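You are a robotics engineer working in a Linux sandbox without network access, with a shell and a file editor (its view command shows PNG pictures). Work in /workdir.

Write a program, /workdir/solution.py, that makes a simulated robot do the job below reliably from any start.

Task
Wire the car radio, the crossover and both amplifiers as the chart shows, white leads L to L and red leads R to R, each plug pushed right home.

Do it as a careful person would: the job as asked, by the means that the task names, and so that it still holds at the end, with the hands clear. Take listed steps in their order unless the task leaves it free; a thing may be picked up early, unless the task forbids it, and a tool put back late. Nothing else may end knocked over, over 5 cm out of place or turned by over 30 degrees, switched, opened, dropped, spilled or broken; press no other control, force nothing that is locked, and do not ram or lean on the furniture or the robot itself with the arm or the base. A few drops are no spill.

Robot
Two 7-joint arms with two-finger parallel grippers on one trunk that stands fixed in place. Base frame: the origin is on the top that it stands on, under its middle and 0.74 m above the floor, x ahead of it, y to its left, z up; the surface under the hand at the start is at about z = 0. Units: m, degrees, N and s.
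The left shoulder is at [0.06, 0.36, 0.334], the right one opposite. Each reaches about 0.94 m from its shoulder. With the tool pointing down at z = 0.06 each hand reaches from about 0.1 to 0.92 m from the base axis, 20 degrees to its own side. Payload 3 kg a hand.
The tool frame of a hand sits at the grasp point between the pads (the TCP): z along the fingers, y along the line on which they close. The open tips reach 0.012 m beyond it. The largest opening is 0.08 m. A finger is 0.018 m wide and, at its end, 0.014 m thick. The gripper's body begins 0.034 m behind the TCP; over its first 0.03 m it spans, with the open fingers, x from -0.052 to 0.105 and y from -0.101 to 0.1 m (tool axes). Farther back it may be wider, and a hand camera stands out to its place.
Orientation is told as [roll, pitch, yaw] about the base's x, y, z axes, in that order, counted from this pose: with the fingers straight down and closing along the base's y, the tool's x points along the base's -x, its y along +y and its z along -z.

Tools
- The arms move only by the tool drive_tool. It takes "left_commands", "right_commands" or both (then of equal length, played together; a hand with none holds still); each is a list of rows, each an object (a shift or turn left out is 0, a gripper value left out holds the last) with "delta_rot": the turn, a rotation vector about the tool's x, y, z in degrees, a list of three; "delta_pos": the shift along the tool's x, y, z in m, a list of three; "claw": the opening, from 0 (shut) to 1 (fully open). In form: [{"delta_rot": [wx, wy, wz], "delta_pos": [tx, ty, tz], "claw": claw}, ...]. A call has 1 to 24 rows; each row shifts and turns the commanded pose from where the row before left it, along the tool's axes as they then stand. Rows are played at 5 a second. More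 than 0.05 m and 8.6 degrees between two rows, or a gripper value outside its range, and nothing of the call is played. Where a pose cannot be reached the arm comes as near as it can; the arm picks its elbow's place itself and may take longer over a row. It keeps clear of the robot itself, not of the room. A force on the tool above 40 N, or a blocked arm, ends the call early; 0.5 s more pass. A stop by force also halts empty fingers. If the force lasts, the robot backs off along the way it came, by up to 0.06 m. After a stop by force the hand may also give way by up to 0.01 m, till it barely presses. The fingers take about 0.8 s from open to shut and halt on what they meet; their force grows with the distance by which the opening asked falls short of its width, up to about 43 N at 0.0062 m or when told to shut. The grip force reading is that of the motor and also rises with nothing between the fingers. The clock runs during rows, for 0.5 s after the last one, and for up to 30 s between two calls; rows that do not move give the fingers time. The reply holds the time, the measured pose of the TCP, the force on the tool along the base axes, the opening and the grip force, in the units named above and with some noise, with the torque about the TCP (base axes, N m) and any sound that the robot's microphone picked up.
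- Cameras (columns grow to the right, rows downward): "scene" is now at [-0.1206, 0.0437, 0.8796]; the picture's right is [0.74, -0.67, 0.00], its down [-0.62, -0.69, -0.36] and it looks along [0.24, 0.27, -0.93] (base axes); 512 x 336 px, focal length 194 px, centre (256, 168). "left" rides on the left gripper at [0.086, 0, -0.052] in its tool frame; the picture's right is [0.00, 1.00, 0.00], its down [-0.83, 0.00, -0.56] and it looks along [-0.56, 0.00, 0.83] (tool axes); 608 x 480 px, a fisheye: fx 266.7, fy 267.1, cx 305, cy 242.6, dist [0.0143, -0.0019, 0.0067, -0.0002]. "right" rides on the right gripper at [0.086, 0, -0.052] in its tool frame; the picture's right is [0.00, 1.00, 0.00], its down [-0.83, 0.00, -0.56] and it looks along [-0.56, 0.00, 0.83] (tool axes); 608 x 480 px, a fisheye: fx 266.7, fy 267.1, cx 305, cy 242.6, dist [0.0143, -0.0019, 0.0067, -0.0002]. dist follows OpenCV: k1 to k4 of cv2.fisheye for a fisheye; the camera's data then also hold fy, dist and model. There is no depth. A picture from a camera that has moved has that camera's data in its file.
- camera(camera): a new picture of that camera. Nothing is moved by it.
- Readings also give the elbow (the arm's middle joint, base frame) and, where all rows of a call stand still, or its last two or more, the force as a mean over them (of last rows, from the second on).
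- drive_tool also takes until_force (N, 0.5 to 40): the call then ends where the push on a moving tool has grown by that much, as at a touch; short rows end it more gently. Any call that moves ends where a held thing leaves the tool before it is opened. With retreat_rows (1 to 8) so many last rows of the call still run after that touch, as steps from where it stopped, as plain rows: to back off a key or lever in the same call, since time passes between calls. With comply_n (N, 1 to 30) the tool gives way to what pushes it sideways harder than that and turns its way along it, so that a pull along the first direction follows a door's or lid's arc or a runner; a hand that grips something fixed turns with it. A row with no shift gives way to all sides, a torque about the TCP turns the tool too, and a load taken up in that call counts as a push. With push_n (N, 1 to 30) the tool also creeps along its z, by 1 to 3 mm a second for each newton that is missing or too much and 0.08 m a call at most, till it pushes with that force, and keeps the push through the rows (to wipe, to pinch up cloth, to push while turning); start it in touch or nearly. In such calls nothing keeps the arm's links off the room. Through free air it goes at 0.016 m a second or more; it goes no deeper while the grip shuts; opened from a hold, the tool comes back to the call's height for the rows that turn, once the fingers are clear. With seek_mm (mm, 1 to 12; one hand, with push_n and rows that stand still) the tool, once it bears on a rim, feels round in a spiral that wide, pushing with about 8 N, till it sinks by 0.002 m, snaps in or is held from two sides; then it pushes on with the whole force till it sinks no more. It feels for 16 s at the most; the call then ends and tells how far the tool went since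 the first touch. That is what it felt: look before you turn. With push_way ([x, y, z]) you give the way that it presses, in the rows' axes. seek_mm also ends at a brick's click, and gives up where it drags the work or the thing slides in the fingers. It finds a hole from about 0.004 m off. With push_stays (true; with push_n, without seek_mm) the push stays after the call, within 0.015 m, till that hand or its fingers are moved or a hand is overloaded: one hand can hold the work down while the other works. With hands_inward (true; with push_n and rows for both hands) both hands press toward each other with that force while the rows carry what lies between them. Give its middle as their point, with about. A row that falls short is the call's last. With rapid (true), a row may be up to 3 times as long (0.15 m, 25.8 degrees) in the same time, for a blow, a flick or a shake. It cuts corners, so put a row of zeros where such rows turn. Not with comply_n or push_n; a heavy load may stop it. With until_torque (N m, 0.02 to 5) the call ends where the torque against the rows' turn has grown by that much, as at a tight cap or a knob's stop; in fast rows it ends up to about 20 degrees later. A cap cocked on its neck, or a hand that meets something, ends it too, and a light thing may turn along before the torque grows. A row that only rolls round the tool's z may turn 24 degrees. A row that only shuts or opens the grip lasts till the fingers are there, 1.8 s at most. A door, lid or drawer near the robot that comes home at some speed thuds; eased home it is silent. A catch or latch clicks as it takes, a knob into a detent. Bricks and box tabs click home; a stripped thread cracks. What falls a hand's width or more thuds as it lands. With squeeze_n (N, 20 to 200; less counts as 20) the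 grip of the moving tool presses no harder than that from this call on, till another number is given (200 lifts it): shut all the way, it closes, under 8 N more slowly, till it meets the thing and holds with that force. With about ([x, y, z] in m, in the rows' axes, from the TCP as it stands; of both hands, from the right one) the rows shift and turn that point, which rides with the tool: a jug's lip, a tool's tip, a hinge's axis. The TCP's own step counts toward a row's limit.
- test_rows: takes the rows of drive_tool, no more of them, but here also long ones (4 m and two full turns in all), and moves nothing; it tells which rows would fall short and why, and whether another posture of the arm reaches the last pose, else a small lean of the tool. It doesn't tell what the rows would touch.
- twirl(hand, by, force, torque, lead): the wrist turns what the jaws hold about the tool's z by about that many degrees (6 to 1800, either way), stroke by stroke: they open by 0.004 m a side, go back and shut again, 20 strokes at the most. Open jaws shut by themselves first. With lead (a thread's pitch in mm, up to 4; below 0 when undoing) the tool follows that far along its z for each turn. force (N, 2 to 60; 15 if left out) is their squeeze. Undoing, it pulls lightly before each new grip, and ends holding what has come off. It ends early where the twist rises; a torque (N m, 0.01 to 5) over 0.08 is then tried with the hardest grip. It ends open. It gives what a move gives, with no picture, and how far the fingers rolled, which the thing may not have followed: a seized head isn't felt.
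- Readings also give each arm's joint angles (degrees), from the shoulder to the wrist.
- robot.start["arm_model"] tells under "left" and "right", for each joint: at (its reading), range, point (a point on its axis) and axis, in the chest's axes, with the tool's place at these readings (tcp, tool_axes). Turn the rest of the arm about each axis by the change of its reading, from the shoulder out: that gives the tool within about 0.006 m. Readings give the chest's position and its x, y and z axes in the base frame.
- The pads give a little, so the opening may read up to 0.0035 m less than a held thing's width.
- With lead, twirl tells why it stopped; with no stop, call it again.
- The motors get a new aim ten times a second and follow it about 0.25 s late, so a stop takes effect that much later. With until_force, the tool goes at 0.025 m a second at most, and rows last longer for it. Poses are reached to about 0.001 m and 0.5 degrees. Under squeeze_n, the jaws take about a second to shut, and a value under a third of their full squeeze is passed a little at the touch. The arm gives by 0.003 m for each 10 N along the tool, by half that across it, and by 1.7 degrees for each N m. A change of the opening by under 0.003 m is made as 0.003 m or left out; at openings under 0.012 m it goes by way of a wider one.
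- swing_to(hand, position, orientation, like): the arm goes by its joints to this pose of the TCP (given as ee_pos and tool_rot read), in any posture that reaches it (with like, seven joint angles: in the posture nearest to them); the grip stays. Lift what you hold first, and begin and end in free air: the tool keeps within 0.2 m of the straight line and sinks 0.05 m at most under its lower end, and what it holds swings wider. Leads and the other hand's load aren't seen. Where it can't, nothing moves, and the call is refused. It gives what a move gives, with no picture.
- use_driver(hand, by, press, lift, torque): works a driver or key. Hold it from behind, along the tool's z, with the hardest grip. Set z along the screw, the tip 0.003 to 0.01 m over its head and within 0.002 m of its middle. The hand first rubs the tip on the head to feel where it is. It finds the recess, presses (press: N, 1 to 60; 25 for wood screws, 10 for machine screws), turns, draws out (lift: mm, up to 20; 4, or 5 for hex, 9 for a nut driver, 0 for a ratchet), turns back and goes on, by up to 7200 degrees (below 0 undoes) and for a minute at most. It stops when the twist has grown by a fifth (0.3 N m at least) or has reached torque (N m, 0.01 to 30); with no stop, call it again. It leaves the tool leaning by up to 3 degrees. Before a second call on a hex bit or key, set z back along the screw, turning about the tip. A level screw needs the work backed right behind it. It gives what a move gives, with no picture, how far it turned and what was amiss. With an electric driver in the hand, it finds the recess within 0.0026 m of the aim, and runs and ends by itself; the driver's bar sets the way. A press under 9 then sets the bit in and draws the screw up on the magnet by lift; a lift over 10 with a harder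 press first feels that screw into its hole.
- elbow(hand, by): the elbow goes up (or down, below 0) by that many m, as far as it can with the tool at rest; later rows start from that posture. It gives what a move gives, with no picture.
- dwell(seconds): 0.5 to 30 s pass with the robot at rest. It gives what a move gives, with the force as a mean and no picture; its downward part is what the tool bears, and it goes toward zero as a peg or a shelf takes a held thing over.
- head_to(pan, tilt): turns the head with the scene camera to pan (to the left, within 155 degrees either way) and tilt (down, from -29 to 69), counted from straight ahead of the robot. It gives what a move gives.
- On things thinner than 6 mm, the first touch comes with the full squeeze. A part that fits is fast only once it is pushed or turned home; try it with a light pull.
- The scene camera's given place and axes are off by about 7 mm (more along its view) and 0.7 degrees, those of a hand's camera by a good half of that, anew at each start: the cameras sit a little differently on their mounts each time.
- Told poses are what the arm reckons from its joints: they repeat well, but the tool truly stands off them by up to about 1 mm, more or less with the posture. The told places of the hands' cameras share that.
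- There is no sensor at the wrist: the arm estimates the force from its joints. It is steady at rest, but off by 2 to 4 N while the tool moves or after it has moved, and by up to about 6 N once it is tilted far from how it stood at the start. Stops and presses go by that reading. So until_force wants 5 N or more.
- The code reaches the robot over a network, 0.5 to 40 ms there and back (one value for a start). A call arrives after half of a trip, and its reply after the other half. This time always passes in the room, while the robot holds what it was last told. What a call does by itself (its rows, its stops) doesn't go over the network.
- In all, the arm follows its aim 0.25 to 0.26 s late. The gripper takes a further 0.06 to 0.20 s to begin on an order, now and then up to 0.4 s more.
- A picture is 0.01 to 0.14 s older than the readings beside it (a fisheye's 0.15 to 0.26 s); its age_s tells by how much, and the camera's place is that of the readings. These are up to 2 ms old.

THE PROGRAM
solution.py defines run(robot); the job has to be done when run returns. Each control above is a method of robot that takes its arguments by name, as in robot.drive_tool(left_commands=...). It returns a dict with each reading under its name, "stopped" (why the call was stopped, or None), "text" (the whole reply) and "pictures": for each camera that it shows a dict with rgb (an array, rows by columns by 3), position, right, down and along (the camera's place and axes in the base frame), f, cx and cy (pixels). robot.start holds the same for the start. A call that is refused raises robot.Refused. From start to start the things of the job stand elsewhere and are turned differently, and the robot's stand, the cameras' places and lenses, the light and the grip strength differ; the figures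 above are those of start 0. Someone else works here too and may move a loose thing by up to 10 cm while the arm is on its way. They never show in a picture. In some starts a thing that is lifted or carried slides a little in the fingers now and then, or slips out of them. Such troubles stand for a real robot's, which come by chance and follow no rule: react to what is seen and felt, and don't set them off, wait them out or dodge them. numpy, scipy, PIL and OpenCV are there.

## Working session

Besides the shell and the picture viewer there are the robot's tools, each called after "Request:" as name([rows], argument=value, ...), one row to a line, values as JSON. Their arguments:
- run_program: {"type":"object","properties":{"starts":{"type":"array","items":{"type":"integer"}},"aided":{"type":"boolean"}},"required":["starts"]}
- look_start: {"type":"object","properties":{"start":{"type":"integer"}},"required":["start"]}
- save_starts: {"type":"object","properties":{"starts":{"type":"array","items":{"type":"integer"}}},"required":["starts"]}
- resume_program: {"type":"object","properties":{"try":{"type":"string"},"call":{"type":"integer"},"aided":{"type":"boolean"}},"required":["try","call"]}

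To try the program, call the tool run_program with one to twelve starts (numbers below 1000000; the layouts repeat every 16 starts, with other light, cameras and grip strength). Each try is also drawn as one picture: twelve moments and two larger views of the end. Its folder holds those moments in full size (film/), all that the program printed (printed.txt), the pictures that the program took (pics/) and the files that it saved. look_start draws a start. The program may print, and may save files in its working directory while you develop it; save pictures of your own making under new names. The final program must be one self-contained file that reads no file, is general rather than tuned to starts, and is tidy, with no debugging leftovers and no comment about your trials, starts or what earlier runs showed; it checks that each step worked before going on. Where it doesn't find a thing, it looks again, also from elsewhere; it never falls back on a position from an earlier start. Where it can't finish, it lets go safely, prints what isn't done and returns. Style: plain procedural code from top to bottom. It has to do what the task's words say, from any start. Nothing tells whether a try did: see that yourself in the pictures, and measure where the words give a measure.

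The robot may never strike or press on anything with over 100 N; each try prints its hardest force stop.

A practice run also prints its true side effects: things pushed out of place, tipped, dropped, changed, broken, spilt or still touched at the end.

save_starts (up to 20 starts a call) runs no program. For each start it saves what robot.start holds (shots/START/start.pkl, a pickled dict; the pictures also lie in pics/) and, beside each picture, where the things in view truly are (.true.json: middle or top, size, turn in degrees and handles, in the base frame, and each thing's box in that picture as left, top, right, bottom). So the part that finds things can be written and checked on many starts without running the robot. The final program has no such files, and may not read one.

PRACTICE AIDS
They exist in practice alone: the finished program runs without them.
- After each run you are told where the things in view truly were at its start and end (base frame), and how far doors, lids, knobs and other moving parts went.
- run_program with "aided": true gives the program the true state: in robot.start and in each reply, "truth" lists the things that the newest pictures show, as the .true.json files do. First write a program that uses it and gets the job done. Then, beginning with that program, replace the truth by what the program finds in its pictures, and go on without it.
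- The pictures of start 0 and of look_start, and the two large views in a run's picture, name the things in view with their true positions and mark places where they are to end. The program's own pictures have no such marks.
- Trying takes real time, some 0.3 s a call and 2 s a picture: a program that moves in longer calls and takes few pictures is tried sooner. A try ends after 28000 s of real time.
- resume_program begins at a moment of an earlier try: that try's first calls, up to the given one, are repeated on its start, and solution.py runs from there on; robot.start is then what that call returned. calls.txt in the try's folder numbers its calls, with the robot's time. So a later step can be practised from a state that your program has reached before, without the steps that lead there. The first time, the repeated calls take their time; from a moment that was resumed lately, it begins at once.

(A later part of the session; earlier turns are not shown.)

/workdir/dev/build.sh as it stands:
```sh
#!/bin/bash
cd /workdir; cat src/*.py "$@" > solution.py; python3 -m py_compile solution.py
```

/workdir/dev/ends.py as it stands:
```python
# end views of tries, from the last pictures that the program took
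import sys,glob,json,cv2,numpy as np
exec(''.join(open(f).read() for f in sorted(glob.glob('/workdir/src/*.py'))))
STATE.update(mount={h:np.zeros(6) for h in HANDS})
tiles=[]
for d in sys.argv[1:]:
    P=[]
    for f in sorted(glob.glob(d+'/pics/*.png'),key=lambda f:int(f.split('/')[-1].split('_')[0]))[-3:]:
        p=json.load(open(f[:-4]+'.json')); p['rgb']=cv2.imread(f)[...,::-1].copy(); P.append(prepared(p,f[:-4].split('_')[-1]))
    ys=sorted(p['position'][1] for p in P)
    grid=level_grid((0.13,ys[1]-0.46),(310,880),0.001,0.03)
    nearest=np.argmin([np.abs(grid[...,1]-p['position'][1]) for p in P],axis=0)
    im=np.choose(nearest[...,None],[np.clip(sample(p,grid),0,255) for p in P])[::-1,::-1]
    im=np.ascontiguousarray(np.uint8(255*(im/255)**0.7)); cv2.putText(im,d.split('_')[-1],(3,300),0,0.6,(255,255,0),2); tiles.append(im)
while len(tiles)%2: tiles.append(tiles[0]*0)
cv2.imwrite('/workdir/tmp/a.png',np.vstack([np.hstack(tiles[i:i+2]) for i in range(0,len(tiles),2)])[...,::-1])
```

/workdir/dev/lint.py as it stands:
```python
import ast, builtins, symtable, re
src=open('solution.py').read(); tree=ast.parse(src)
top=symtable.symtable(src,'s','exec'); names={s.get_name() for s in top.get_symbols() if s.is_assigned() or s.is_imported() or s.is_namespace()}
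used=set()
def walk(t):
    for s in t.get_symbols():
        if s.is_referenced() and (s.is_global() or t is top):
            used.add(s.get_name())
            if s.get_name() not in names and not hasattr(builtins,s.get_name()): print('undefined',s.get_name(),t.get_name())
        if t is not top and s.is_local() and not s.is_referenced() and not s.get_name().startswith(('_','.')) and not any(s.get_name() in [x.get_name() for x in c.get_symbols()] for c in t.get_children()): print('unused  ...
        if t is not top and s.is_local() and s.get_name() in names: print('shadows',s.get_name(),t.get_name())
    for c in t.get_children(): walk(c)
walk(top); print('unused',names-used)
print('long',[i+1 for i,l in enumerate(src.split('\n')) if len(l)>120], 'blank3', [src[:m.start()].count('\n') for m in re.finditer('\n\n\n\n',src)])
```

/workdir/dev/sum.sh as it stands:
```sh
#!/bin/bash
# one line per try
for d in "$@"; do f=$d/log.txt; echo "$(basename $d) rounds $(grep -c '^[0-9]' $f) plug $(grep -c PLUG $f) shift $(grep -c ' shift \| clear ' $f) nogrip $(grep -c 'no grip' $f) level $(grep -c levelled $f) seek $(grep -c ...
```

Request:
run_program(starts=[92,95,84,85,108,80,81,83])

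```text
start 92: the program ran to its end; ended at 1604 s after 893 calls; force stops 0; side effects: none; picture: runs/037_start92/film.png
truly, at the start (base frame, m): white audio lead middle [0.244, 0.485, 0.004]; white plug middle [0.185, 0.366, 0.006], turned 159.0 degrees; white plug middle [0.226, 0.358, 0.006], turned 166.0 degrees; red audio lead middle [0.279, 0.496, 0.004]; red plug middle [0.275, 0.369, 0.006], turned 178.0 degrees; red plug middle [0.319, 0.367, 0.006], turned 2.0 degrees; white audio lead middle [0.439, 0.209, 0.045]; white plug middle [0.352, 0.145, 0.006], turned 145.0 degrees; white plug middle [0.386, 0.118, 0.006], turned -52.0 degrees; red audio lead middle [0.199, 0.223, 0.003]; red plug middle [0.134, 0.109, 0.006], turned 173.0 degrees; red plug middle [0.176, 0.094, 0.006], turned -32.0 degrees; white audio lead middle [0.1, -0.09, 0.003]; white plug middle [0.104, 0.04, 0.006], turned -25.0 degrees; white plug middle [0.147, 0.031, 0.006], turned -25.0 degrees; red audio lead middle [0.324, -0.207, 0.003]
truly, at the end (base frame, m): white audio lead middle [0.262, 0.452, 0.021]; white plug middle [0.386, 0.532, 0.032], turned -93.0 degrees; white plug middle [0.386, 0.374, 0.032], turned -97.0 degrees; red audio lead middle [0.331, 0.456, 0.022]; red plug middle [0.386, 0.338, 0.032], turned -90.0 degrees; red plug middle [0.386, 0.496, 0.033], turned 94.0 degrees; white audio lead middle [0.295, 0.049, 0.013]; white plug middle [0.385, -0.117, 0.032], turned -83.0 degrees; white plug middle [0.386, 0.21, 0.032], turned -89.0 degrees; red audio lead middle [0.331, 0.147, 0.026]; red plug middle [0.386, 0.036, 0.032], turned 82.0 degrees; red plug middle [0.386, 0.256, 0.032], turned -90.0 degrees; white audio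 lead middle [0.269, 0.174, 0.016]; white plug middle [0.386, 0.292, 0.032], turned 93.0 degrees; white plug middle [0.386, 0.072, 0.032], turned -91.0 degrees; red audio lead middle [0.294, 0.013, 0.014]
All six leads are wired and every plug is home.

start 95: the program ran to its end; ended at 1349 s after 789 calls; force stops 0; side effects: none; picture: runs/037_start95/film.png
truly, at the start (base frame, m): white audio lead middle [0.176, 0.542, 0.003]; white plug middle [0.219, 0.418, 0.006], turned 18.0 degrees; white plug middle [0.258, 0.44, 0.006], turned 17.0 degrees; red audio lead middle [0.378, 0.557, 0.003]; red plug middle [0.335, 0.447, 0.006], turned 155.0 degrees; red plug middle [0.372, 0.423, 0.006], turned -38.0 degrees; white audio lead middle [0.344, 0.326, 0.004]; white plug middle [0.342, 0.196, 0.006], turned 119.0 degrees; white plug middle [0.387, 0.202, 0.006], turned -13.0 degrees; red audio lead middle [0.334, 0.176, 0.003]; red plug middle [0.319, 0.046, 0.006], turned -160.0 degrees; red plug middle [0.362, 0.048, 0.006], turned -14.0 degrees; white audio lead middle [0.139, -0.114, 0.003]; white plug middle [0.187, 0.008, 0.006], turned -43.0 degrees; white plug middle [0.224, -0.015, 0.006], turned -44.0 degrees; red audio lead middle [0.262, -0.168, 0.003]
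truly, at the end (base frame, m): white audio lead middle [0.302, 0.445, 0.019]; white plug middle [0.386, 0.374, 0.032], turned 90.0 degrees; white plug middle [0.386, 0.532, 0.032], turned 90.0 degrees; red audio lead middle [0.283, 0.404, 0.023]; red plug middle [0.386, 0.338, 0.032], turned 85.0 degrees; red plug middle [0.386, 0.496, 0.032], turned 90.0 degrees; white audio lead middle [0.271, 0.187, 0.016]; white plug middle [0.386, 0.072, 0.032], turned 87.0 degrees; white plug middle [0.386, 0.292, 0.032], turned -87.0 degrees; red audio lead middle [0.281, 0.145, 0.016]; red plug middle [0.386, 0.036, 0.032], turned 81.0 degrees; red plug middle [0.386, 0.256, 0.032], turned -85.0 degrees; white audio lead middle [0.295, 0.049, 0.019]; white plug middle [0.386, 0.21, 0.032], turned 102.0 degrees; white plug middle [0.386, -0.118, 0.032], turned -90.0 degrees; red audio lead middle [0.294, 0.011, 0.016]
All six leads are wired and every plug is home.

start 84: the program ran to its end; ended at 1539 s after 892 calls; force stops 0; side effects: none; picture: runs/037_start84/film.png
truly, at the start (base frame, m): white audio lead middle [0.237, 0.475, 0.003]; white plug middle [0.209, 0.347, 0.006], turned 92.0 degrees; white plug middle [0.253, 0.345, 0.006], turned -17.0 degrees; red audio lead middle [0.343, 0.454, 0.003]; red plug middle [0.341, 0.323, 0.006], turned -159.0 degrees; red plug middle [0.385, 0.33, 0.006], turned -4.0 degrees; white audio lead middle [0.298, 0.183, 0.003]; white plug middle [0.282, 0.053, 0.006], turned -9.0 degrees; white plug middle [0.326, 0.056, 0.006], turned -9.0 degrees; red audio lead middle [0.218, 0.29, 0.003]; red plug middle [0.201, 0.16, 0.006], turned -161.0 degrees; red plug middle [0.245, 0.162, 0.006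], turned -14.0 degrees; white audio lead middle [0.205, -0.124, 0.003]; red audio lead middle [0.226, -0.053, 0.003]; red plug middle [0.182, 0.071, 0.006], turned -174.0 degrees; red plug middle [0.224, 0.058, 0.006], turned -67.0 degrees
truly, at the end (base frame, m): white audio lead middle [0.296, 0.392, 0.019]; white plug middle [0.386, 0.374, 0.032], turned 90.0 degrees; white plug middle [0.386, 0.532, 0.032], turned 91.0 degrees; red audio lead middle [0.263, 0.414, 0.012]; red plug middle [0.386, 0.338, 0.032], turned -88.0 degrees; red plug middle [0.386, 0.496, 0.032], turned -76.0 degrees; white audio lead middle [0.283, 0.173, 0.02]; white plug middle [0.386, 0.292, 0.032], turned 94.0 degrees; white plug middle [0.386, 0.072, 0.033], turned 92.0 degrees; red audio lead middle [0.282, 0.181, 0.015]; red plug middle [0.386, 0.036, 0.032], turned 76.0 degrees; red plug middle [0.386, 0.256, 0.032], turned -90.0 degrees; white audio lead middle [0.292, 0.047, 0.02]; white plug middle [0.386, 0.21, 0.032], turned -91.0 degrees; white plug middle [0.386, -0.118, 0.032], turned -102.0 degrees; red audio lead middle [0.296, 0.006, 0.015]
All six leads are wired and every plug is home.

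start 85: the program ran to its end; ended at 1241 s after 718 calls; force stops 0; side effects: none; picture: runs/037_start85/film.png
truly, at the start (base frame, m): white audio lead middle [0.21, 0.288, 0.003]; white plug middle [0.215, 0.157, 0.006], turned -19.0 degrees; red audio lead middle [0.327, 0.36, 0.003]; red plug middle [0.294, 0.234, 0.006], turned -172.0 degrees; red plug middle [0.338, 0.23, 0.006], turned -17.0 degrees; white audio lead middle [0.367, 0.089, 0.003]; white plug middle [0.349, -0.038, 0.006], turned -11.0 degrees; white plug middle [0.393, -0.041, 0.006], turned -11.0 degrees; red audio lead middle [0.115, 0.066, 0.003]; white audio lead middle [0.218, -0.293, 0.003]; red audio lead middle [0.302, -0.376, 0.003]; red plug middle [0.346, -0.253, 0.006], turned -64.0 degrees; red plug middle [0.385, -0.275, 0.006], turned -40.0 degrees
truly, at the end (base frame, m): white audio lead middle [0.303, 0.283, 0.016]; white plug middle [0.386, 0.175, 0.032], turned 34.0 degrees; white plug middle [0.386, 0.332, 0.032], turned -88.0 degrees; red audio lead middle [0.341, 0.222, 0.026]; red plug middle [0.386, 0.138, 0.032], turned 92.0 degrees; red plug middle [0.386, 0.296, 0.032], turned 91.0 degrees; white audio lead middle [0.269, -0.023, 0.013]; white plug middle [0.386, -0.128, 0.032], turned -87.0 degrees; white plug middle [0.386, 0.092, 0.032], turned -87.0 degrees; red audio lead middle [0.27, -0.053, 0.017]; red plug middle [0.386, -0.164, 0.032], turned -90.0 degrees; red plug middle [0.386, 0.056, 0.032], turned -80.0 degrees; white audio lead middle [0.294, -0.155, 0.02]; white plug middle [0.386, 0.01, 0.032], turned 91.0 degrees; white plug middle [0.386, -0.318, 0.032], turned -89.0 degrees; red audio lead middle [0.292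, -0.19, 0.017]
All six leads are wired and every plug is home.

start 108: the program ran to its end; ended at 1695 s after 940 calls; force stops 0; side effects: none; picture: runs/037_start108/film.png
truly, at the start (base frame, m): white audio lead middle [0.244, 0.485, 0.004]; white plug middle [0.185, 0.366, 0.006], turned 159.0 degrees; white plug middle [0.226, 0.358, 0.006], turned 166.0 degrees; red audio lead middle [0.279, 0.496, 0.004]; red plug middle [0.275, 0.369, 0.006], turned 178.0 degrees; red plug middle [0.319, 0.367, 0.006], turned 2.0 degrees; white audio lead middle [0.439, 0.209, 0.045]; white plug middle [0.352, 0.145, 0.006], turned 145.0 degrees; white plug middle [0.386, 0.118, 0.006], turned -52.0 degrees; red audio lead middle [0.199, 0.223, 0.003]; white audio lead middle [0.1, -0.09, 0.003]; red audio lead middle [0.324, -0.207, 0.003]; red plug middle [0.341, -0.078, 0.006], turned 165.0 degrees; red plug middle [0.383, -0.091, 0.006], turned -28.0 degrees
truly, at the end (base frame, m): white audio lead middle [0.265, 0.442, 0.015]; white plug middle [0.386, 0.374, 0.032], turned 76.0 degrees; white plug middle [0.386, 0.532, 0.032], turned 87.0 degrees; red audio lead middle [0.283, 0.433, 0.015]; red plug middle [0.386, 0.338, 0.032], turned 87.0 degrees; red plug middle [0.386, 0.496, 0.031], turned -94.0 degrees; white audio lead middle [0.296, 0.044, 0.014]; white plug middle [0.386, -0.118, 0.032], turned -91.0 degrees; white plug middle [0.386, 0.21, 0.032], turned -89.0 degrees; red audio lead middle [0.316, 0.162, 0.021]; red plug middle [0.386, 0.036, 0.032], turned -89.0 degrees; red plug middle [0.386, 0.256, 0.032], turned -88.0 degrees; white audio lead middle [0.271, 0.179, 0.016]; white plug middle [0.386, 0.292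, 0.032], turned 93.0 degrees; white plug middle [0.386, 0.072, 0.032], turned -89.0 degrees; red audio lead middle [0.331, 0.011, 0.018]
All six leads are wired and every plug is home.

start 80: the program ran to its end; ended at 1624 s after 852 calls; force stops 0; side effects: none; picture: runs/037_start80/film.png
truly, at the start (base frame, m): white audio lead middle [0.225, 0.588, 0.003]; white plug middle [0.207, 0.458, 0.006], turned -9.0 degrees; white plug middle [0.251, 0.46, 0.006], turned -10.0 degrees; red audio lead middle [0.36, 0.463, 0.003]; red plug middle [0.347, 0.336, 0.006], turned -176.0 degrees; red plug middle [0.391, 0.334, 0.006], turned -7.0 degrees; white audio lead middle [0.323, 0.239, 0.003]; white plug middle [0.347, 0.11, 0.006], turned 8.0 degrees; white plug middle [0.388, 0.125, 0.006], turned 8.0 degrees; red audio lead middle [0.241, 0.311, 0.003]; red plug middle [0.177, 0.197, 0.006], turned 172.0 degrees; red plug middle [0.218, 0.182, 0.006], turned -32.0 degrees; white audio lead middle [0.144, -0.029, 0.004]; white plug middle [0.099, 0.092, 0.006], turned -124.0 degrees; white plug middle [0.142, 0.099, 0.006], turned 2.0 degrees; red audio lead middle [0.208, -0.098, 0.003]
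truly, at the end (base frame, m): white audio lead middle [0.263, 0.442, 0.017]; white plug middle [0.386, 0.374, 0.032], turned 78.0 degrees; white plug middle [0.386, 0.532, 0.032], turned -91.0 degrees; red audio lead middle [0.264, 0.429, 0.017]; red plug middle [0.386, 0.496, 0.032], turned 91.0 degrees; red plug middle [0.386, 0.338, 0.032], turned 92.0 degrees; white audio lead middle [0.273, 0.182, 0.017]; white plug middle [0.386, 0.292, 0.032], turned -90.0 degrees; white plug middle [0.386, 0.072, 0.032], turned 91.0 degrees; red audio lead middle [0.271, 0.151, 0.013]; red plug middle [0.386, 0.036, 0.032], turned -83.0 degrees; red plug middle [0.386, 0.256, 0.032], turned -13.0 degrees; white audio lead middle [0.329, 0.05, 0.03]; white plug middle [0.386, 0.21, 0.032], turned 72.0 degrees; white plug middle [0.386, -0.117, 0.032], turned 91.0 degrees; red audio lead middle [0.293, 0.005, 0.015]
All six leads are wired and every plug is home.

start 81: the program ran to its end; ended at 1177 s after 684 calls; force stops 1, the hardest at 40 N; side effects: none; picture: runs/037_start81/film.png
truly, at the start (base frame, m): white audio lead middle [0.238, 0.452, 0.003]; white plug middle [0.189, 0.331, 0.006], turned -29.0 degrees; white plug middle [0.232, 0.322, 0.006], turned -28.0 degrees; red audio lead middle [0.287, 0.384, 0.003]; red plug middle [0.277, 0.25, 0.006], turned -154.0 degrees; red plug middle [0.317, 0.268, 0.006], turned 17.0 degrees; white audio lead middle [0.288, 0.136, 0.005]; white plug middle [0.301, 0.013, 0.006], turned -161.0 degrees; white plug middle [0.336, 0.009, 0.006], turned -162.0 degrees; red audio lead middle [0.225, 0.086, 0.003]; red plug middle [0.194, -0.04, 0.006], turned -174.0 degrees; red plug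 middle [0.238, -0.046, 0.006], turned -14.0 degrees; white audio lead middle [0.247, -0.291, 0.006]; white plug middle [0.189, -0.181, 0.006], turned -178.0 degrees; white plug middle [0.231, -0.162, 0.006], turned 9.0 degrees; red audio lead middle [0.29, -0.22, 0.003]
truly, at the end (base frame, m): white audio lead middle [0.281, 0.357, 0.018]; white plug middle [0.386, 0.275, 0.032], turned 88.0 degrees; white plug middle [0.386, 0.432, 0.032], turned 92.0 degrees; red audio lead middle [0.265, 0.334, 0.013]; red plug middle [0.386, 0.238, 0.032], turned -53.0 degrees; red plug middle [0.385, 0.396, 0.032], turned -82.0 degrees; white audio lead middle [0.277, 0.079, 0.013]; white plug middle [0.386, -0.028, 0.032], turned -82.0 degrees; white plug middle [0.386, 0.192, 0.032], turned -88.0 degrees; red audio lead middle [0.27, 0.046, 0.014]; red plug middle [0.386, -0.064, 0.032], turned -87.0 degrees; red plug middle [0.386, 0.156, 0.032], turned -89.0 degrees; white audio lead middle [0.317, -0.047, 0.019]; white plug middle [0.386, 0.11, 0.032], turned 90.0 degrees; white plug middle [0.386, -0.218, 0.032], turned 53.0 degrees; red audio lead middle [0.295, -0.09, 0.017]
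All six leads are wired and every plug is home.

start 83: the program ran to its end; ended at 2104 s after 1124 calls; force stops 0; side effects: none; picture: runs/037_start83/film.png
truly, at the start (base frame, m): white audio lead middle [0.255, 0.327, 0.003]; red audio lead middle [0.356, 0.265, 0.003]; red plug middle [0.333, 0.139, 0.006], turned -175.0 degrees; red plug middle [0.378, 0.133, 0.006], turned -12.0 degrees; white audio lead middle [0.322, 0.104, 0.003]; white plug middle [0.352, -0.024, 0.006], turned -6.0 degrees; red audio lead middle [0.226, 0.133, 0.003]; white audio lead middle [0.281, -0.383, 0.003]; red audio lead middle [0.347, -0.314, 0.003]; red plug middle [0.369, -0.186, 0.006], turned -22.0 degrees
truly, at the end (base frame, m): white audio lead middle [0.305, 0.22, 0.038]; white plug middle [0.386, 0.332, 0.032], turned -91.0 degrees; white plug middle [0.386, 0.174, 0.032], turned -86.0 degrees; red audio lead middle [0.264, 0.204, 0.016]; red plug middle [0.386, 0.138, 0.032], turned -89.0 degrees; red plug middle [0.386, 0.296, 0.032], turned -89.0 degrees; white audio lead middle [0.287, -0.008, 0.018]; white plug middle [0.386, -0.128, 0.032], turned -66.0 degrees; white plug middle [0.386, 0.092, 0.031], turned -86.0 degrees; red audio lead middle [0.273, -0.059, 0.018]; red plug middle [0.386, -0.164, 0.032], turned -85.0 degrees; red plug middle [0.386, 0.056, 0.032], turned -90.0 degrees; white audio lead middle [0.339, -0.16, 0.03]; white plug middle [0.386, -0.318, 0.032], turned 88.0 degrees; white plug middle [0.386, 0.01, 0.032], turned -88.0 degrees; red audio lead middle [0.292, -0.192, 0.016]
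All six leads are wired and every plug is home.
```

```bash
cd /workdir && dev/sum.sh runs/037_* && grep -H "ARM PRESS\|refused\|pop\| N (" runs/037_*/log.txt | cut -c1-220 | head -40; python3 dev/ends.py runs/037_*
```

```text
037_start108 rounds 27 plug 13 shift 13 nogrip 1 level 2 seek 3 pop 0 thud 0 stop40 0 carry 0 shake 0 mend 0 arm 0 | All six leads are wired and every plug is home.
037_start80 rounds 27 plug 13 shift 11 nogrip 1 level 0 seek 0 pop 0 thud 0 stop40 0 carry 1 shake 0 mend 0 arm 0 | All six leads are wired and every plug is home.
037_start81 rounds 19 plug 12 shift 6 nogrip 1 level 1 seek 0 pop 0 thud 0 stop40 1 carry 1 shake 1 mend 0 arm 0 | All six leads are wired and every plug is home.
037_start83 rounds 37 plug 12 shift 26 nogrip 5 level 0 seek 0 pop 0 thud 0 stop40 0 carry 1 shake 0 mend 0 arm 0 | All six leads are wired and every plug is home.
037_start84 rounds 28 plug 12 shift 15 nogrip 1 level 0 seek 0 pop 0 thud 1 stop40 0 carry 0 shake 0 mend 0 arm 0 | All six leads are wired and every plug is home.
037_start85 rounds 21 plug 12 shift 8 nogrip 0 level 0 seek 0 pop 0 thud 0 stop40 0 carry 0 shake 0 mend 0 arm 0 | All six leads are wired and every plug is home.
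037_start92 rounds 24 plug 15 shift 8 nogrip 1 level 4 seek 3 pop 0 thud 0 stop40 0 carry 1 shake 0 mend 0 arm 0 | All six leads are wired and every plug is home.
037_start95 rounds 23 plug 12 shift 10 nogrip 0 level 3 seek 0 pop 0 thud 0 stop40 0 carry 0 shake 0 mend 0 arm 0 | All six leads are wired and every plug is home.
runs/037_start81/log.txt:      ! call 474 t=782.2 drive_tool stopped in row 1 (right hand): the force on the tool passed its limit at 40 N (the readings are from after the stop); the commande
```

View /workdir/tmp/a.png

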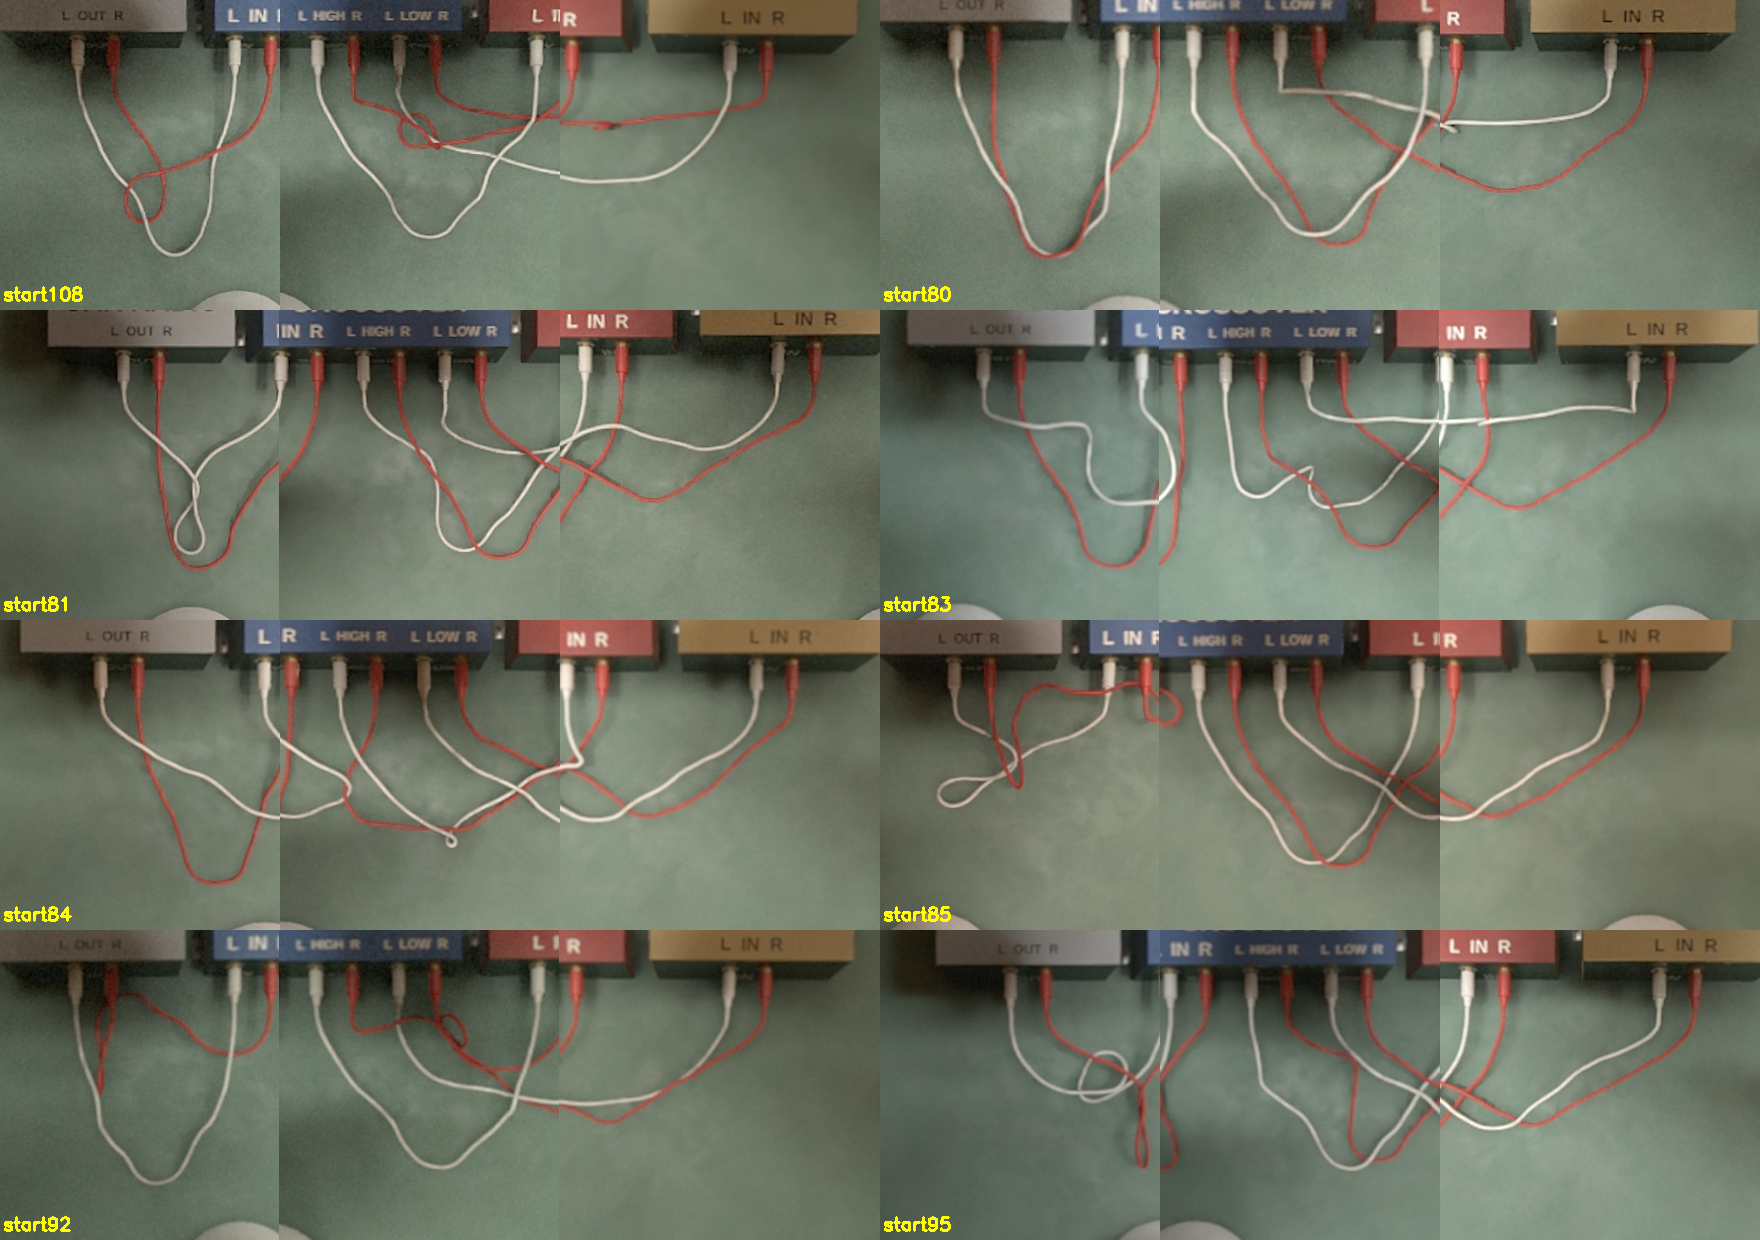

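```bash
cd /workdir && grep -n -B6 -A6 "call 474" runs/037_start81/log.txt | cut -c1-330; echo ------; grep -n -B5 -A4 "thud" runs/037_start84/log.txt | cut -c1-260; echo -----; grep -v "^ " runs/037_start83/log.txt | cut -c1-170 | head -80
```

```text
57-    down 0.2
58-    push ('in', 'white') [-17.4   0.    8.2] snap 0.0109
59-    gaps higw:-0.8 trew:-0.5 higr:-0.8 trer:-0.2 radr:1.2 inr:-0.5 basw:-0.5 loww:-1.2 inw:-0.5 
60-12 t=770 c=468 in=9 right cord b0.04 [0.297, 0.229, 0.012, 120.949] [0.0, 195.0, 0.0, 0.0] cost 3.7 shift radio/white [0.19, -0.02, 150.95] | w14/276 w12/278 w9/276 r8/244 r8/267 r4/244
61-    close [-1.9 -0.5  0.   5. ]
62-    down -0.5
63:      ! call 474 t=782.2 drive_tool stopped in row 1 (right hand): the force on the tool passed its limit at 40 N (the readings are from after the stop); the commande
64-    no grip
65-    gaps higw:-1.0 trew:-0.5 higr:0.2 trer:-0.2 radr:0.5 inr:-0.2 basw:-0.5 loww:0.5 inw:-0.8 
66-13 t=806 c=491 in=9 left plug b0.00 [0.306, 0.195, 0.015, -50.8] [0.0, 20.0, 0.0, 2.5] cost 3.5 PLUG radio/white [0.36, 0.43, 0.14] | w15/296 w13/298 w8/296 r8/266 r9/266 r4/266
67-    close [ 1.4 -2.9  0.  -1.2]
68-    down 0.4
69-    push ('radio', 'white') [-12.5  -0.5   9.1] snap 0.0106
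------
82-    push ('radio', 'white') [-13.   -0.4   7.3] snap 0.0107
83-    gaps basr:-0.5 lowr:0.0 trer:0.0 higr:-0.5 radr:0.0 inr:-0.8 inw:-1.0 radw:-0.2 
84-19 t=1063 c=614 in=8 left cord b0.04 [0.211, 0.005, 0.012, -12.0] [0.0, 0.0, 0.0, 0.0] cost 3.7 shift bass/white [0.28, 0.0, -12.0] | w9/170 w4/108 w80/108 r8/341 r10/339 r10/339
85-    close [  0.8   3.9   0.  -10. ]
86-    down 0.7
87:      ! call 627 t=1090.0 swing_to heard thud
88-    gaps basr:-0.2 lowr:-1.0 trer:0.0 higr:0.0 radr:0.0 inr:-0.8 inw:-0.8 radw:-0.5 
89-20 t=1100 c=639 in=8 right cord b0.08 [0.225, 0.1, 0.012, 22.2] [0.0, 0.0, 0.0, 0.0] cost 2.0 shift treble/white [0.16, 0.09, -7.8] | w10/240 w4/166 w8/166 r6/342 r10/339 r9/339
90-    close [-0.2  0.5  0.  -5. ]
91-    down 0.4
-----
1 t=51 c=43 in=0 left plug b0.00 [0.309, -0.026, 0.015, -85.2] [0.0, 0.0, 0.0, 2.5] cost 0.4 PLUG treble/white [0.36, -0.13, 0.23] | w4/145 w6/144 w9/144 r5/147 r6/147 r4
2 t=107 c=82 in=1 right cord b0.14 [0.347, 0.067, 0.012, -12.0] [0.0, 0.0, 0.0, 0.0] cost 2.0 shift high/white [0.19, -0.05, 48.0] | w18/156 w5/156 w5/156 r5/54 r4/169 r5
3 t=159 c=108 in=1 left plug b0.00 [0.306, 0.007, 0.013, 16.2] [0.0, 0.0, 0.0, 0.0] cost 0.1 PLUG high/white [0.37, 0.09, 0.0] | w8/165 w5/165 w5/166 r4/58 r3/171 r4/58
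4 t=212 c=147 in=2 right plug b0.47 [0.325, -0.188, 0.015, 90.0] [0.0, 0.0, 0.0, -2.5] cost 4.5 shift bass/red [0.29, 0.26, 0.0] | w10/243 w5/189 w5/189 r5/189 r5/74 r4/7
5 t=293 c=172 in=2 right plug b0.00 [0.288, 0.26, 0.013, 12.0] [0.0, 0.0, 0.0, 0.0] cost 0.8 PLUG low/red [0.37, -0.03, 0.0] | w15/259 w4/189 w5/189 r3/168 r5/67 r7/67
6 t=357 c=210 in=3 left plug b0.00 [0.239, -0.131, 0.014, -54.0] [0.0, 0.0, 0.0, 0.0] cost 0.4 PLUG bass/red [0.36, -0.35, -0.02] | w11/263 w5/189 w5/189 r5/168 r6/76 r4/
7 t=418 c=247 in=4 right cord b0.14 [0.281, 0.318, 0.012, 242.0] [0.0, 0.0, 0.0, 0.0] cost 3.1 shift radio/white [0.27, 0.02, 242.0] | w10/263 w5/189 w4/189 r6/247 r6/76 
8 t=494 c=275 in=4 left cord b0.08 [0.246, -0.02, 0.012, -154.8] [0.0, 0.0, 0.0, 0.0] cost 2.2 shift in/white [0.25, 0.0, -4.8] | w11/239 w9/165 w5/165 r6/267 r6/76 r4/76
9 t=545 c=304 in=4 right cord b0.29 [0.348, 0.228, 0.012, -15.2] [0.0, 30.0, 0.0, 0.0] cost 4.0 shift radio/red [0.32, 0.13, -15.2] | w9/201 w5/154 w19/154 r6/207 r9/59 r
10 t=575 c=326 in=4 left cord b0.07 [0.237, -0.006, 0.012, -49.0] [0.0, 0.0, 0.0, 0.0] cost 2.7 shift in/white [0.24, -0.03, 11.0] | w12/225 w5/182 w11/182 r6/247 r9/60 r
11 t=619 c=352 in=4 left cord b0.18 [0.258, 0.028, 0.012, -181.2] [0.0, 0.0, 0.0, 0.0] cost 3.0 shift radio/white [0.13, 0.06, -121.2] | w17/94 w5/94 w80/94 r6/264 r9/83 
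12 t=658 c=376 in=4 right plug b0.00 [0.149, 0.196, 0.015, 103.8] [0.0, 0.0, -9.0, 0.0] cost 3.1 shift radio/white [0.16, 0.16, 253.8] | w13/241 w5/174 w19/174 r6/263 r9/
13 t=708 c=404 in=4 right cord b0.21 [0.252, 0.259, 0.012, 103.0] [0.0, 180.0, 0.0, 0.0] cost 2.7 shift in/red [0.13, 0.1, 193.0] | w12/236 w11/163 w5/163 r7/248 r8/62 r4
14 t=772 c=431 in=4 left plug b0.00 [0.314, 0.141, 0.013, 4.2] [0.0, 0.0, 0.0, 0.0] cost 0.1 PLUG in/red [0.37, 0.14, 0.0] | w16/250 w5/181 w13/181 r7/247 r7/167 r5/167
15 t=826 c=470 in=5 right plug b0.00 [0.295, 0.236, 0.014, 34.2] [0.0, 0.0, 0.0, 0.0] cost 0.9 PLUG radio/red [0.36, 0.3, -0.23] | w12/242 w24/169 w6/169 r6/264 r8/162 r8
16 t=883 c=508 in=6 right plug b0.00 [0.113, 0.181, 0.015, 154.0] [0.0, -20.0, -9.0, 0.0] cost 4.1 shift radio/white [0.14, 0.12, 184.0] | w12/257 w9/185 w4/185 r7/264 r8
17 t=930 c=535 in=6 left cord b0.27 [0.31, 0.024, 0.012, 22.0] [0.0, 0.0, 0.0, 0.0] cost 4.1 shift in/white [0.31, 0.05, 22.0] | w9/240 w5/164 w9/164 r6/264 r8/216 r8/216
18 t=1001 c=561 in=6 left cord b0.06 [0.302, -0.032, 0.012, -184.8] [0.0, 0.0, 0.0, 0.0] cost 3.8 shift radio/white [0.37, 0.01, -184.8] | w26/220 w5/161 w13/161 r6/248 r
19 t=1039 c=585 in=6 left cord b0.04 [0.282, -0.031, 0.012, -190.8] [0.0, 0.0, 0.0, 0.0] cost 3.8 shift radio/white [0.36, 0.01, -190.8] | w22/242 w5/179 w14/179 r6/268 r
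20 t=1078 c=609 in=6 right cord b0.04 [0.281, -0.032, 0.012, 184.2] [0.0, 15.0, 0.0, 0.0] cost 4.8 shift radio/white [0.26, -0.05, 64.2] | w44/211 w5/182 w12/182 r6/268 r
21 t=1116 c=633 in=6 left cord b0.13 [0.351, 0.014, 0.05, -103.8] [0.0, 0.0, 0.0, 0.0] cost 4.7 shift radio/white [0.3, -0.03, -73.8] | w12/254 w12/181 w5/181 r6/268 r8/2
22 t=1143 c=651 in=6 right cord b0.17 [0.339, 0.048, 0.044, 108.8] [0.0, 180.0, 0.0, 0.0] cost 4.7 shift radio/white [0.17, 0.08, 228.8] | w13/252 w13/180 w5/180 r6/268 r
23 t=1204 c=678 in=6 right cord b0.27 [0.163, 0.141, 0.013, -9.0] [0.0, 180.0, 0.0, 0.0] cost 4.4 shift in/white [0.14, 0.12, 21.0] | w16/232 w10/164 w4/164 r6/265 r7/217
24 t=1276 c=704 in=6 right cord b0.20 [0.152, 0.129, 0.012, -1.8] [0.0, 0.0, 0.0, 0.0] cost 5.0 shift radio/white [0.16, -0.07, 28.2] | w80/173 w6/167 w5/167 r6/246 r8/20
25 t=1345 c=730 in=6 left plug b0.00 [0.276, -0.163, 0.014, -61.6] [0.0, 20.0, 0.0, 0.0] cost 4.9 PLUG in/white [0.37, 0.17, 0.0] | w24/223 w12/162 w5/162 r9/265 r7/221 r
26 t=1412 c=769 in=7 left plug b0.00 [0.166, -0.051, 0.014, 13.8] [-0.004, 180.0, 0.0, 0.0] cost 0.3 PLUG radio/white [0.37, 0.33, -180.23] | w23/235 w31/143 w4/143 r6/26
27 t=1481 c=805 in=8 right plug b0.00 [0.184, 0.014, 0.014, 76.8] [0.0, 180.0, 0.0, 0.0] cost 0.2 PLUG treble/red [0.37, -0.16, 180.23] | w32/242 w27/228 w4/228 r6/266 r8
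28 t=1544 c=840 in=9 right cord b0.08 [0.188, -0.055, 0.012, 23.231] [0.0, 0.0, 0.0, 0.0] cost 1.7 shift high/red [0.15, -0.07, 23.23] | w34/240 w25/249 w4/240 r7/237 r8/
29 t=1591 c=867 in=9 left cord b0.08 [0.167, -0.085, 0.012, -112.769] [0.0, 180.0, 0.0, 0.0] cost 2.4 shift high/red [0.11, -0.02, -172.77] | w26/248 w27/247 w5/247 r7/28
30 t=1643 c=893 in=9 right plug b0.00 [0.171, 0.003, 0.014, 33.0] [0.0, 0.0, 0.0, 0.0] cost 0.2 PLUG high/red [0.37, 0.06, 0.0] | w26/248 w26/248 w5/248 r6/217 r8/284 r6/
31 t=1704 c=935 in=10 right cord b0.21 [0.304, -0.465, 0.014, -31.2] [0.0, 195.0, 9.0, 0.0] cost 3.5 shift low/white [0.34, -0.09, 28.8] | w20/254 w27/247 w4/247 r7/250 r
32 t=1783 c=962 in=10 left cord b0.28 [0.344, -0.09, 0.023, 23.8] [0.0, 0.0, 0.0, 0.0] cost 3.7 shift bass/white [0.27, -0.34, -96.2] | w18/181 w26/223 w9/181 r8/339 r8/3
33 t=1859 c=996 in=10 left cord b0.14 [0.22, -0.212, 0.012, -118.8] [0.0, 150.0, 0.0, 0.0] cost 4.2 shift bass/white [0.29, -0.17, -58.8] | w20/233 w26/227 w6/227 r11/285
34 t=1920 c=1022 in=10 left cord b0.08 [0.222, -0.156, 0.012, -231.2] [0.0, 0.0, 0.0, 0.0] cost 2.8 shift low/white [0.21, -0.2, -231.2] | w23/229 w28/225 w6/225 r8/313 r
35 t=1977 c=1050 in=10 left plug b0.00 [0.154, -0.128, 0.014, -72.0] [0.0, 180.0, 0.0, 0.0] cost 0.3 PLUG low/white [0.37, 0.01, -180.0] | w21/231 w27/226 w6/226 r6/253 r
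36 t=2041 c=1086 in=11 right plug b0.00 [0.147, -0.023, 0.014, 166.2] [0.0, 0.0, 0.0, 0.0] cost 0.0 PLUG bass/white [0.36, -0.32, -0.02] | w22/267 w26/263 w9/263 r8/230 r
37 t=2104 c=1124 in=12 | w19/286 w28/278 w33/278 r7/342 r8/341 r9/341
```

```bash
cd /workdir && dev/build.sh && python3 dev/lint.py | grep -v "unused local"; wc -l solution.py; grep -n "open(\|pickle\|imwrite\|truth\|print(" solution.py; md5sum solution.py; cp solution.py tmp/final_a.py
```

```text
unused {'run'}
long [] blank3 []
1665 solution.py
152:def in_the_open(hand, pose):
169:    first, last = in_the_open(hand, start), in_the_open(hand, goal)
171:    return [in_the_open(hand, first + (last - first) * k / count) for k in range(count + 1)] + [goal]
808:        apart = in_the_open(hand, higher + [0.0, aside, 0.0, 0.0, 0.0, 0.0])
1439:        low = in_the_open(hand, raised(here, SET_DOWN_HEIGHT[kind]))
1659:        print("Not done: the units and their sockets were not found, so nothing is wired.")
1663:        print("Not done: these sockets are not wired as the chart shows:", ", ".join(map(" ".join, wanting)))
1665:        print("All six leads are wired and every plug is home.")
3cdea61fd3259570bfd91dccc2aae605  solution.py
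```

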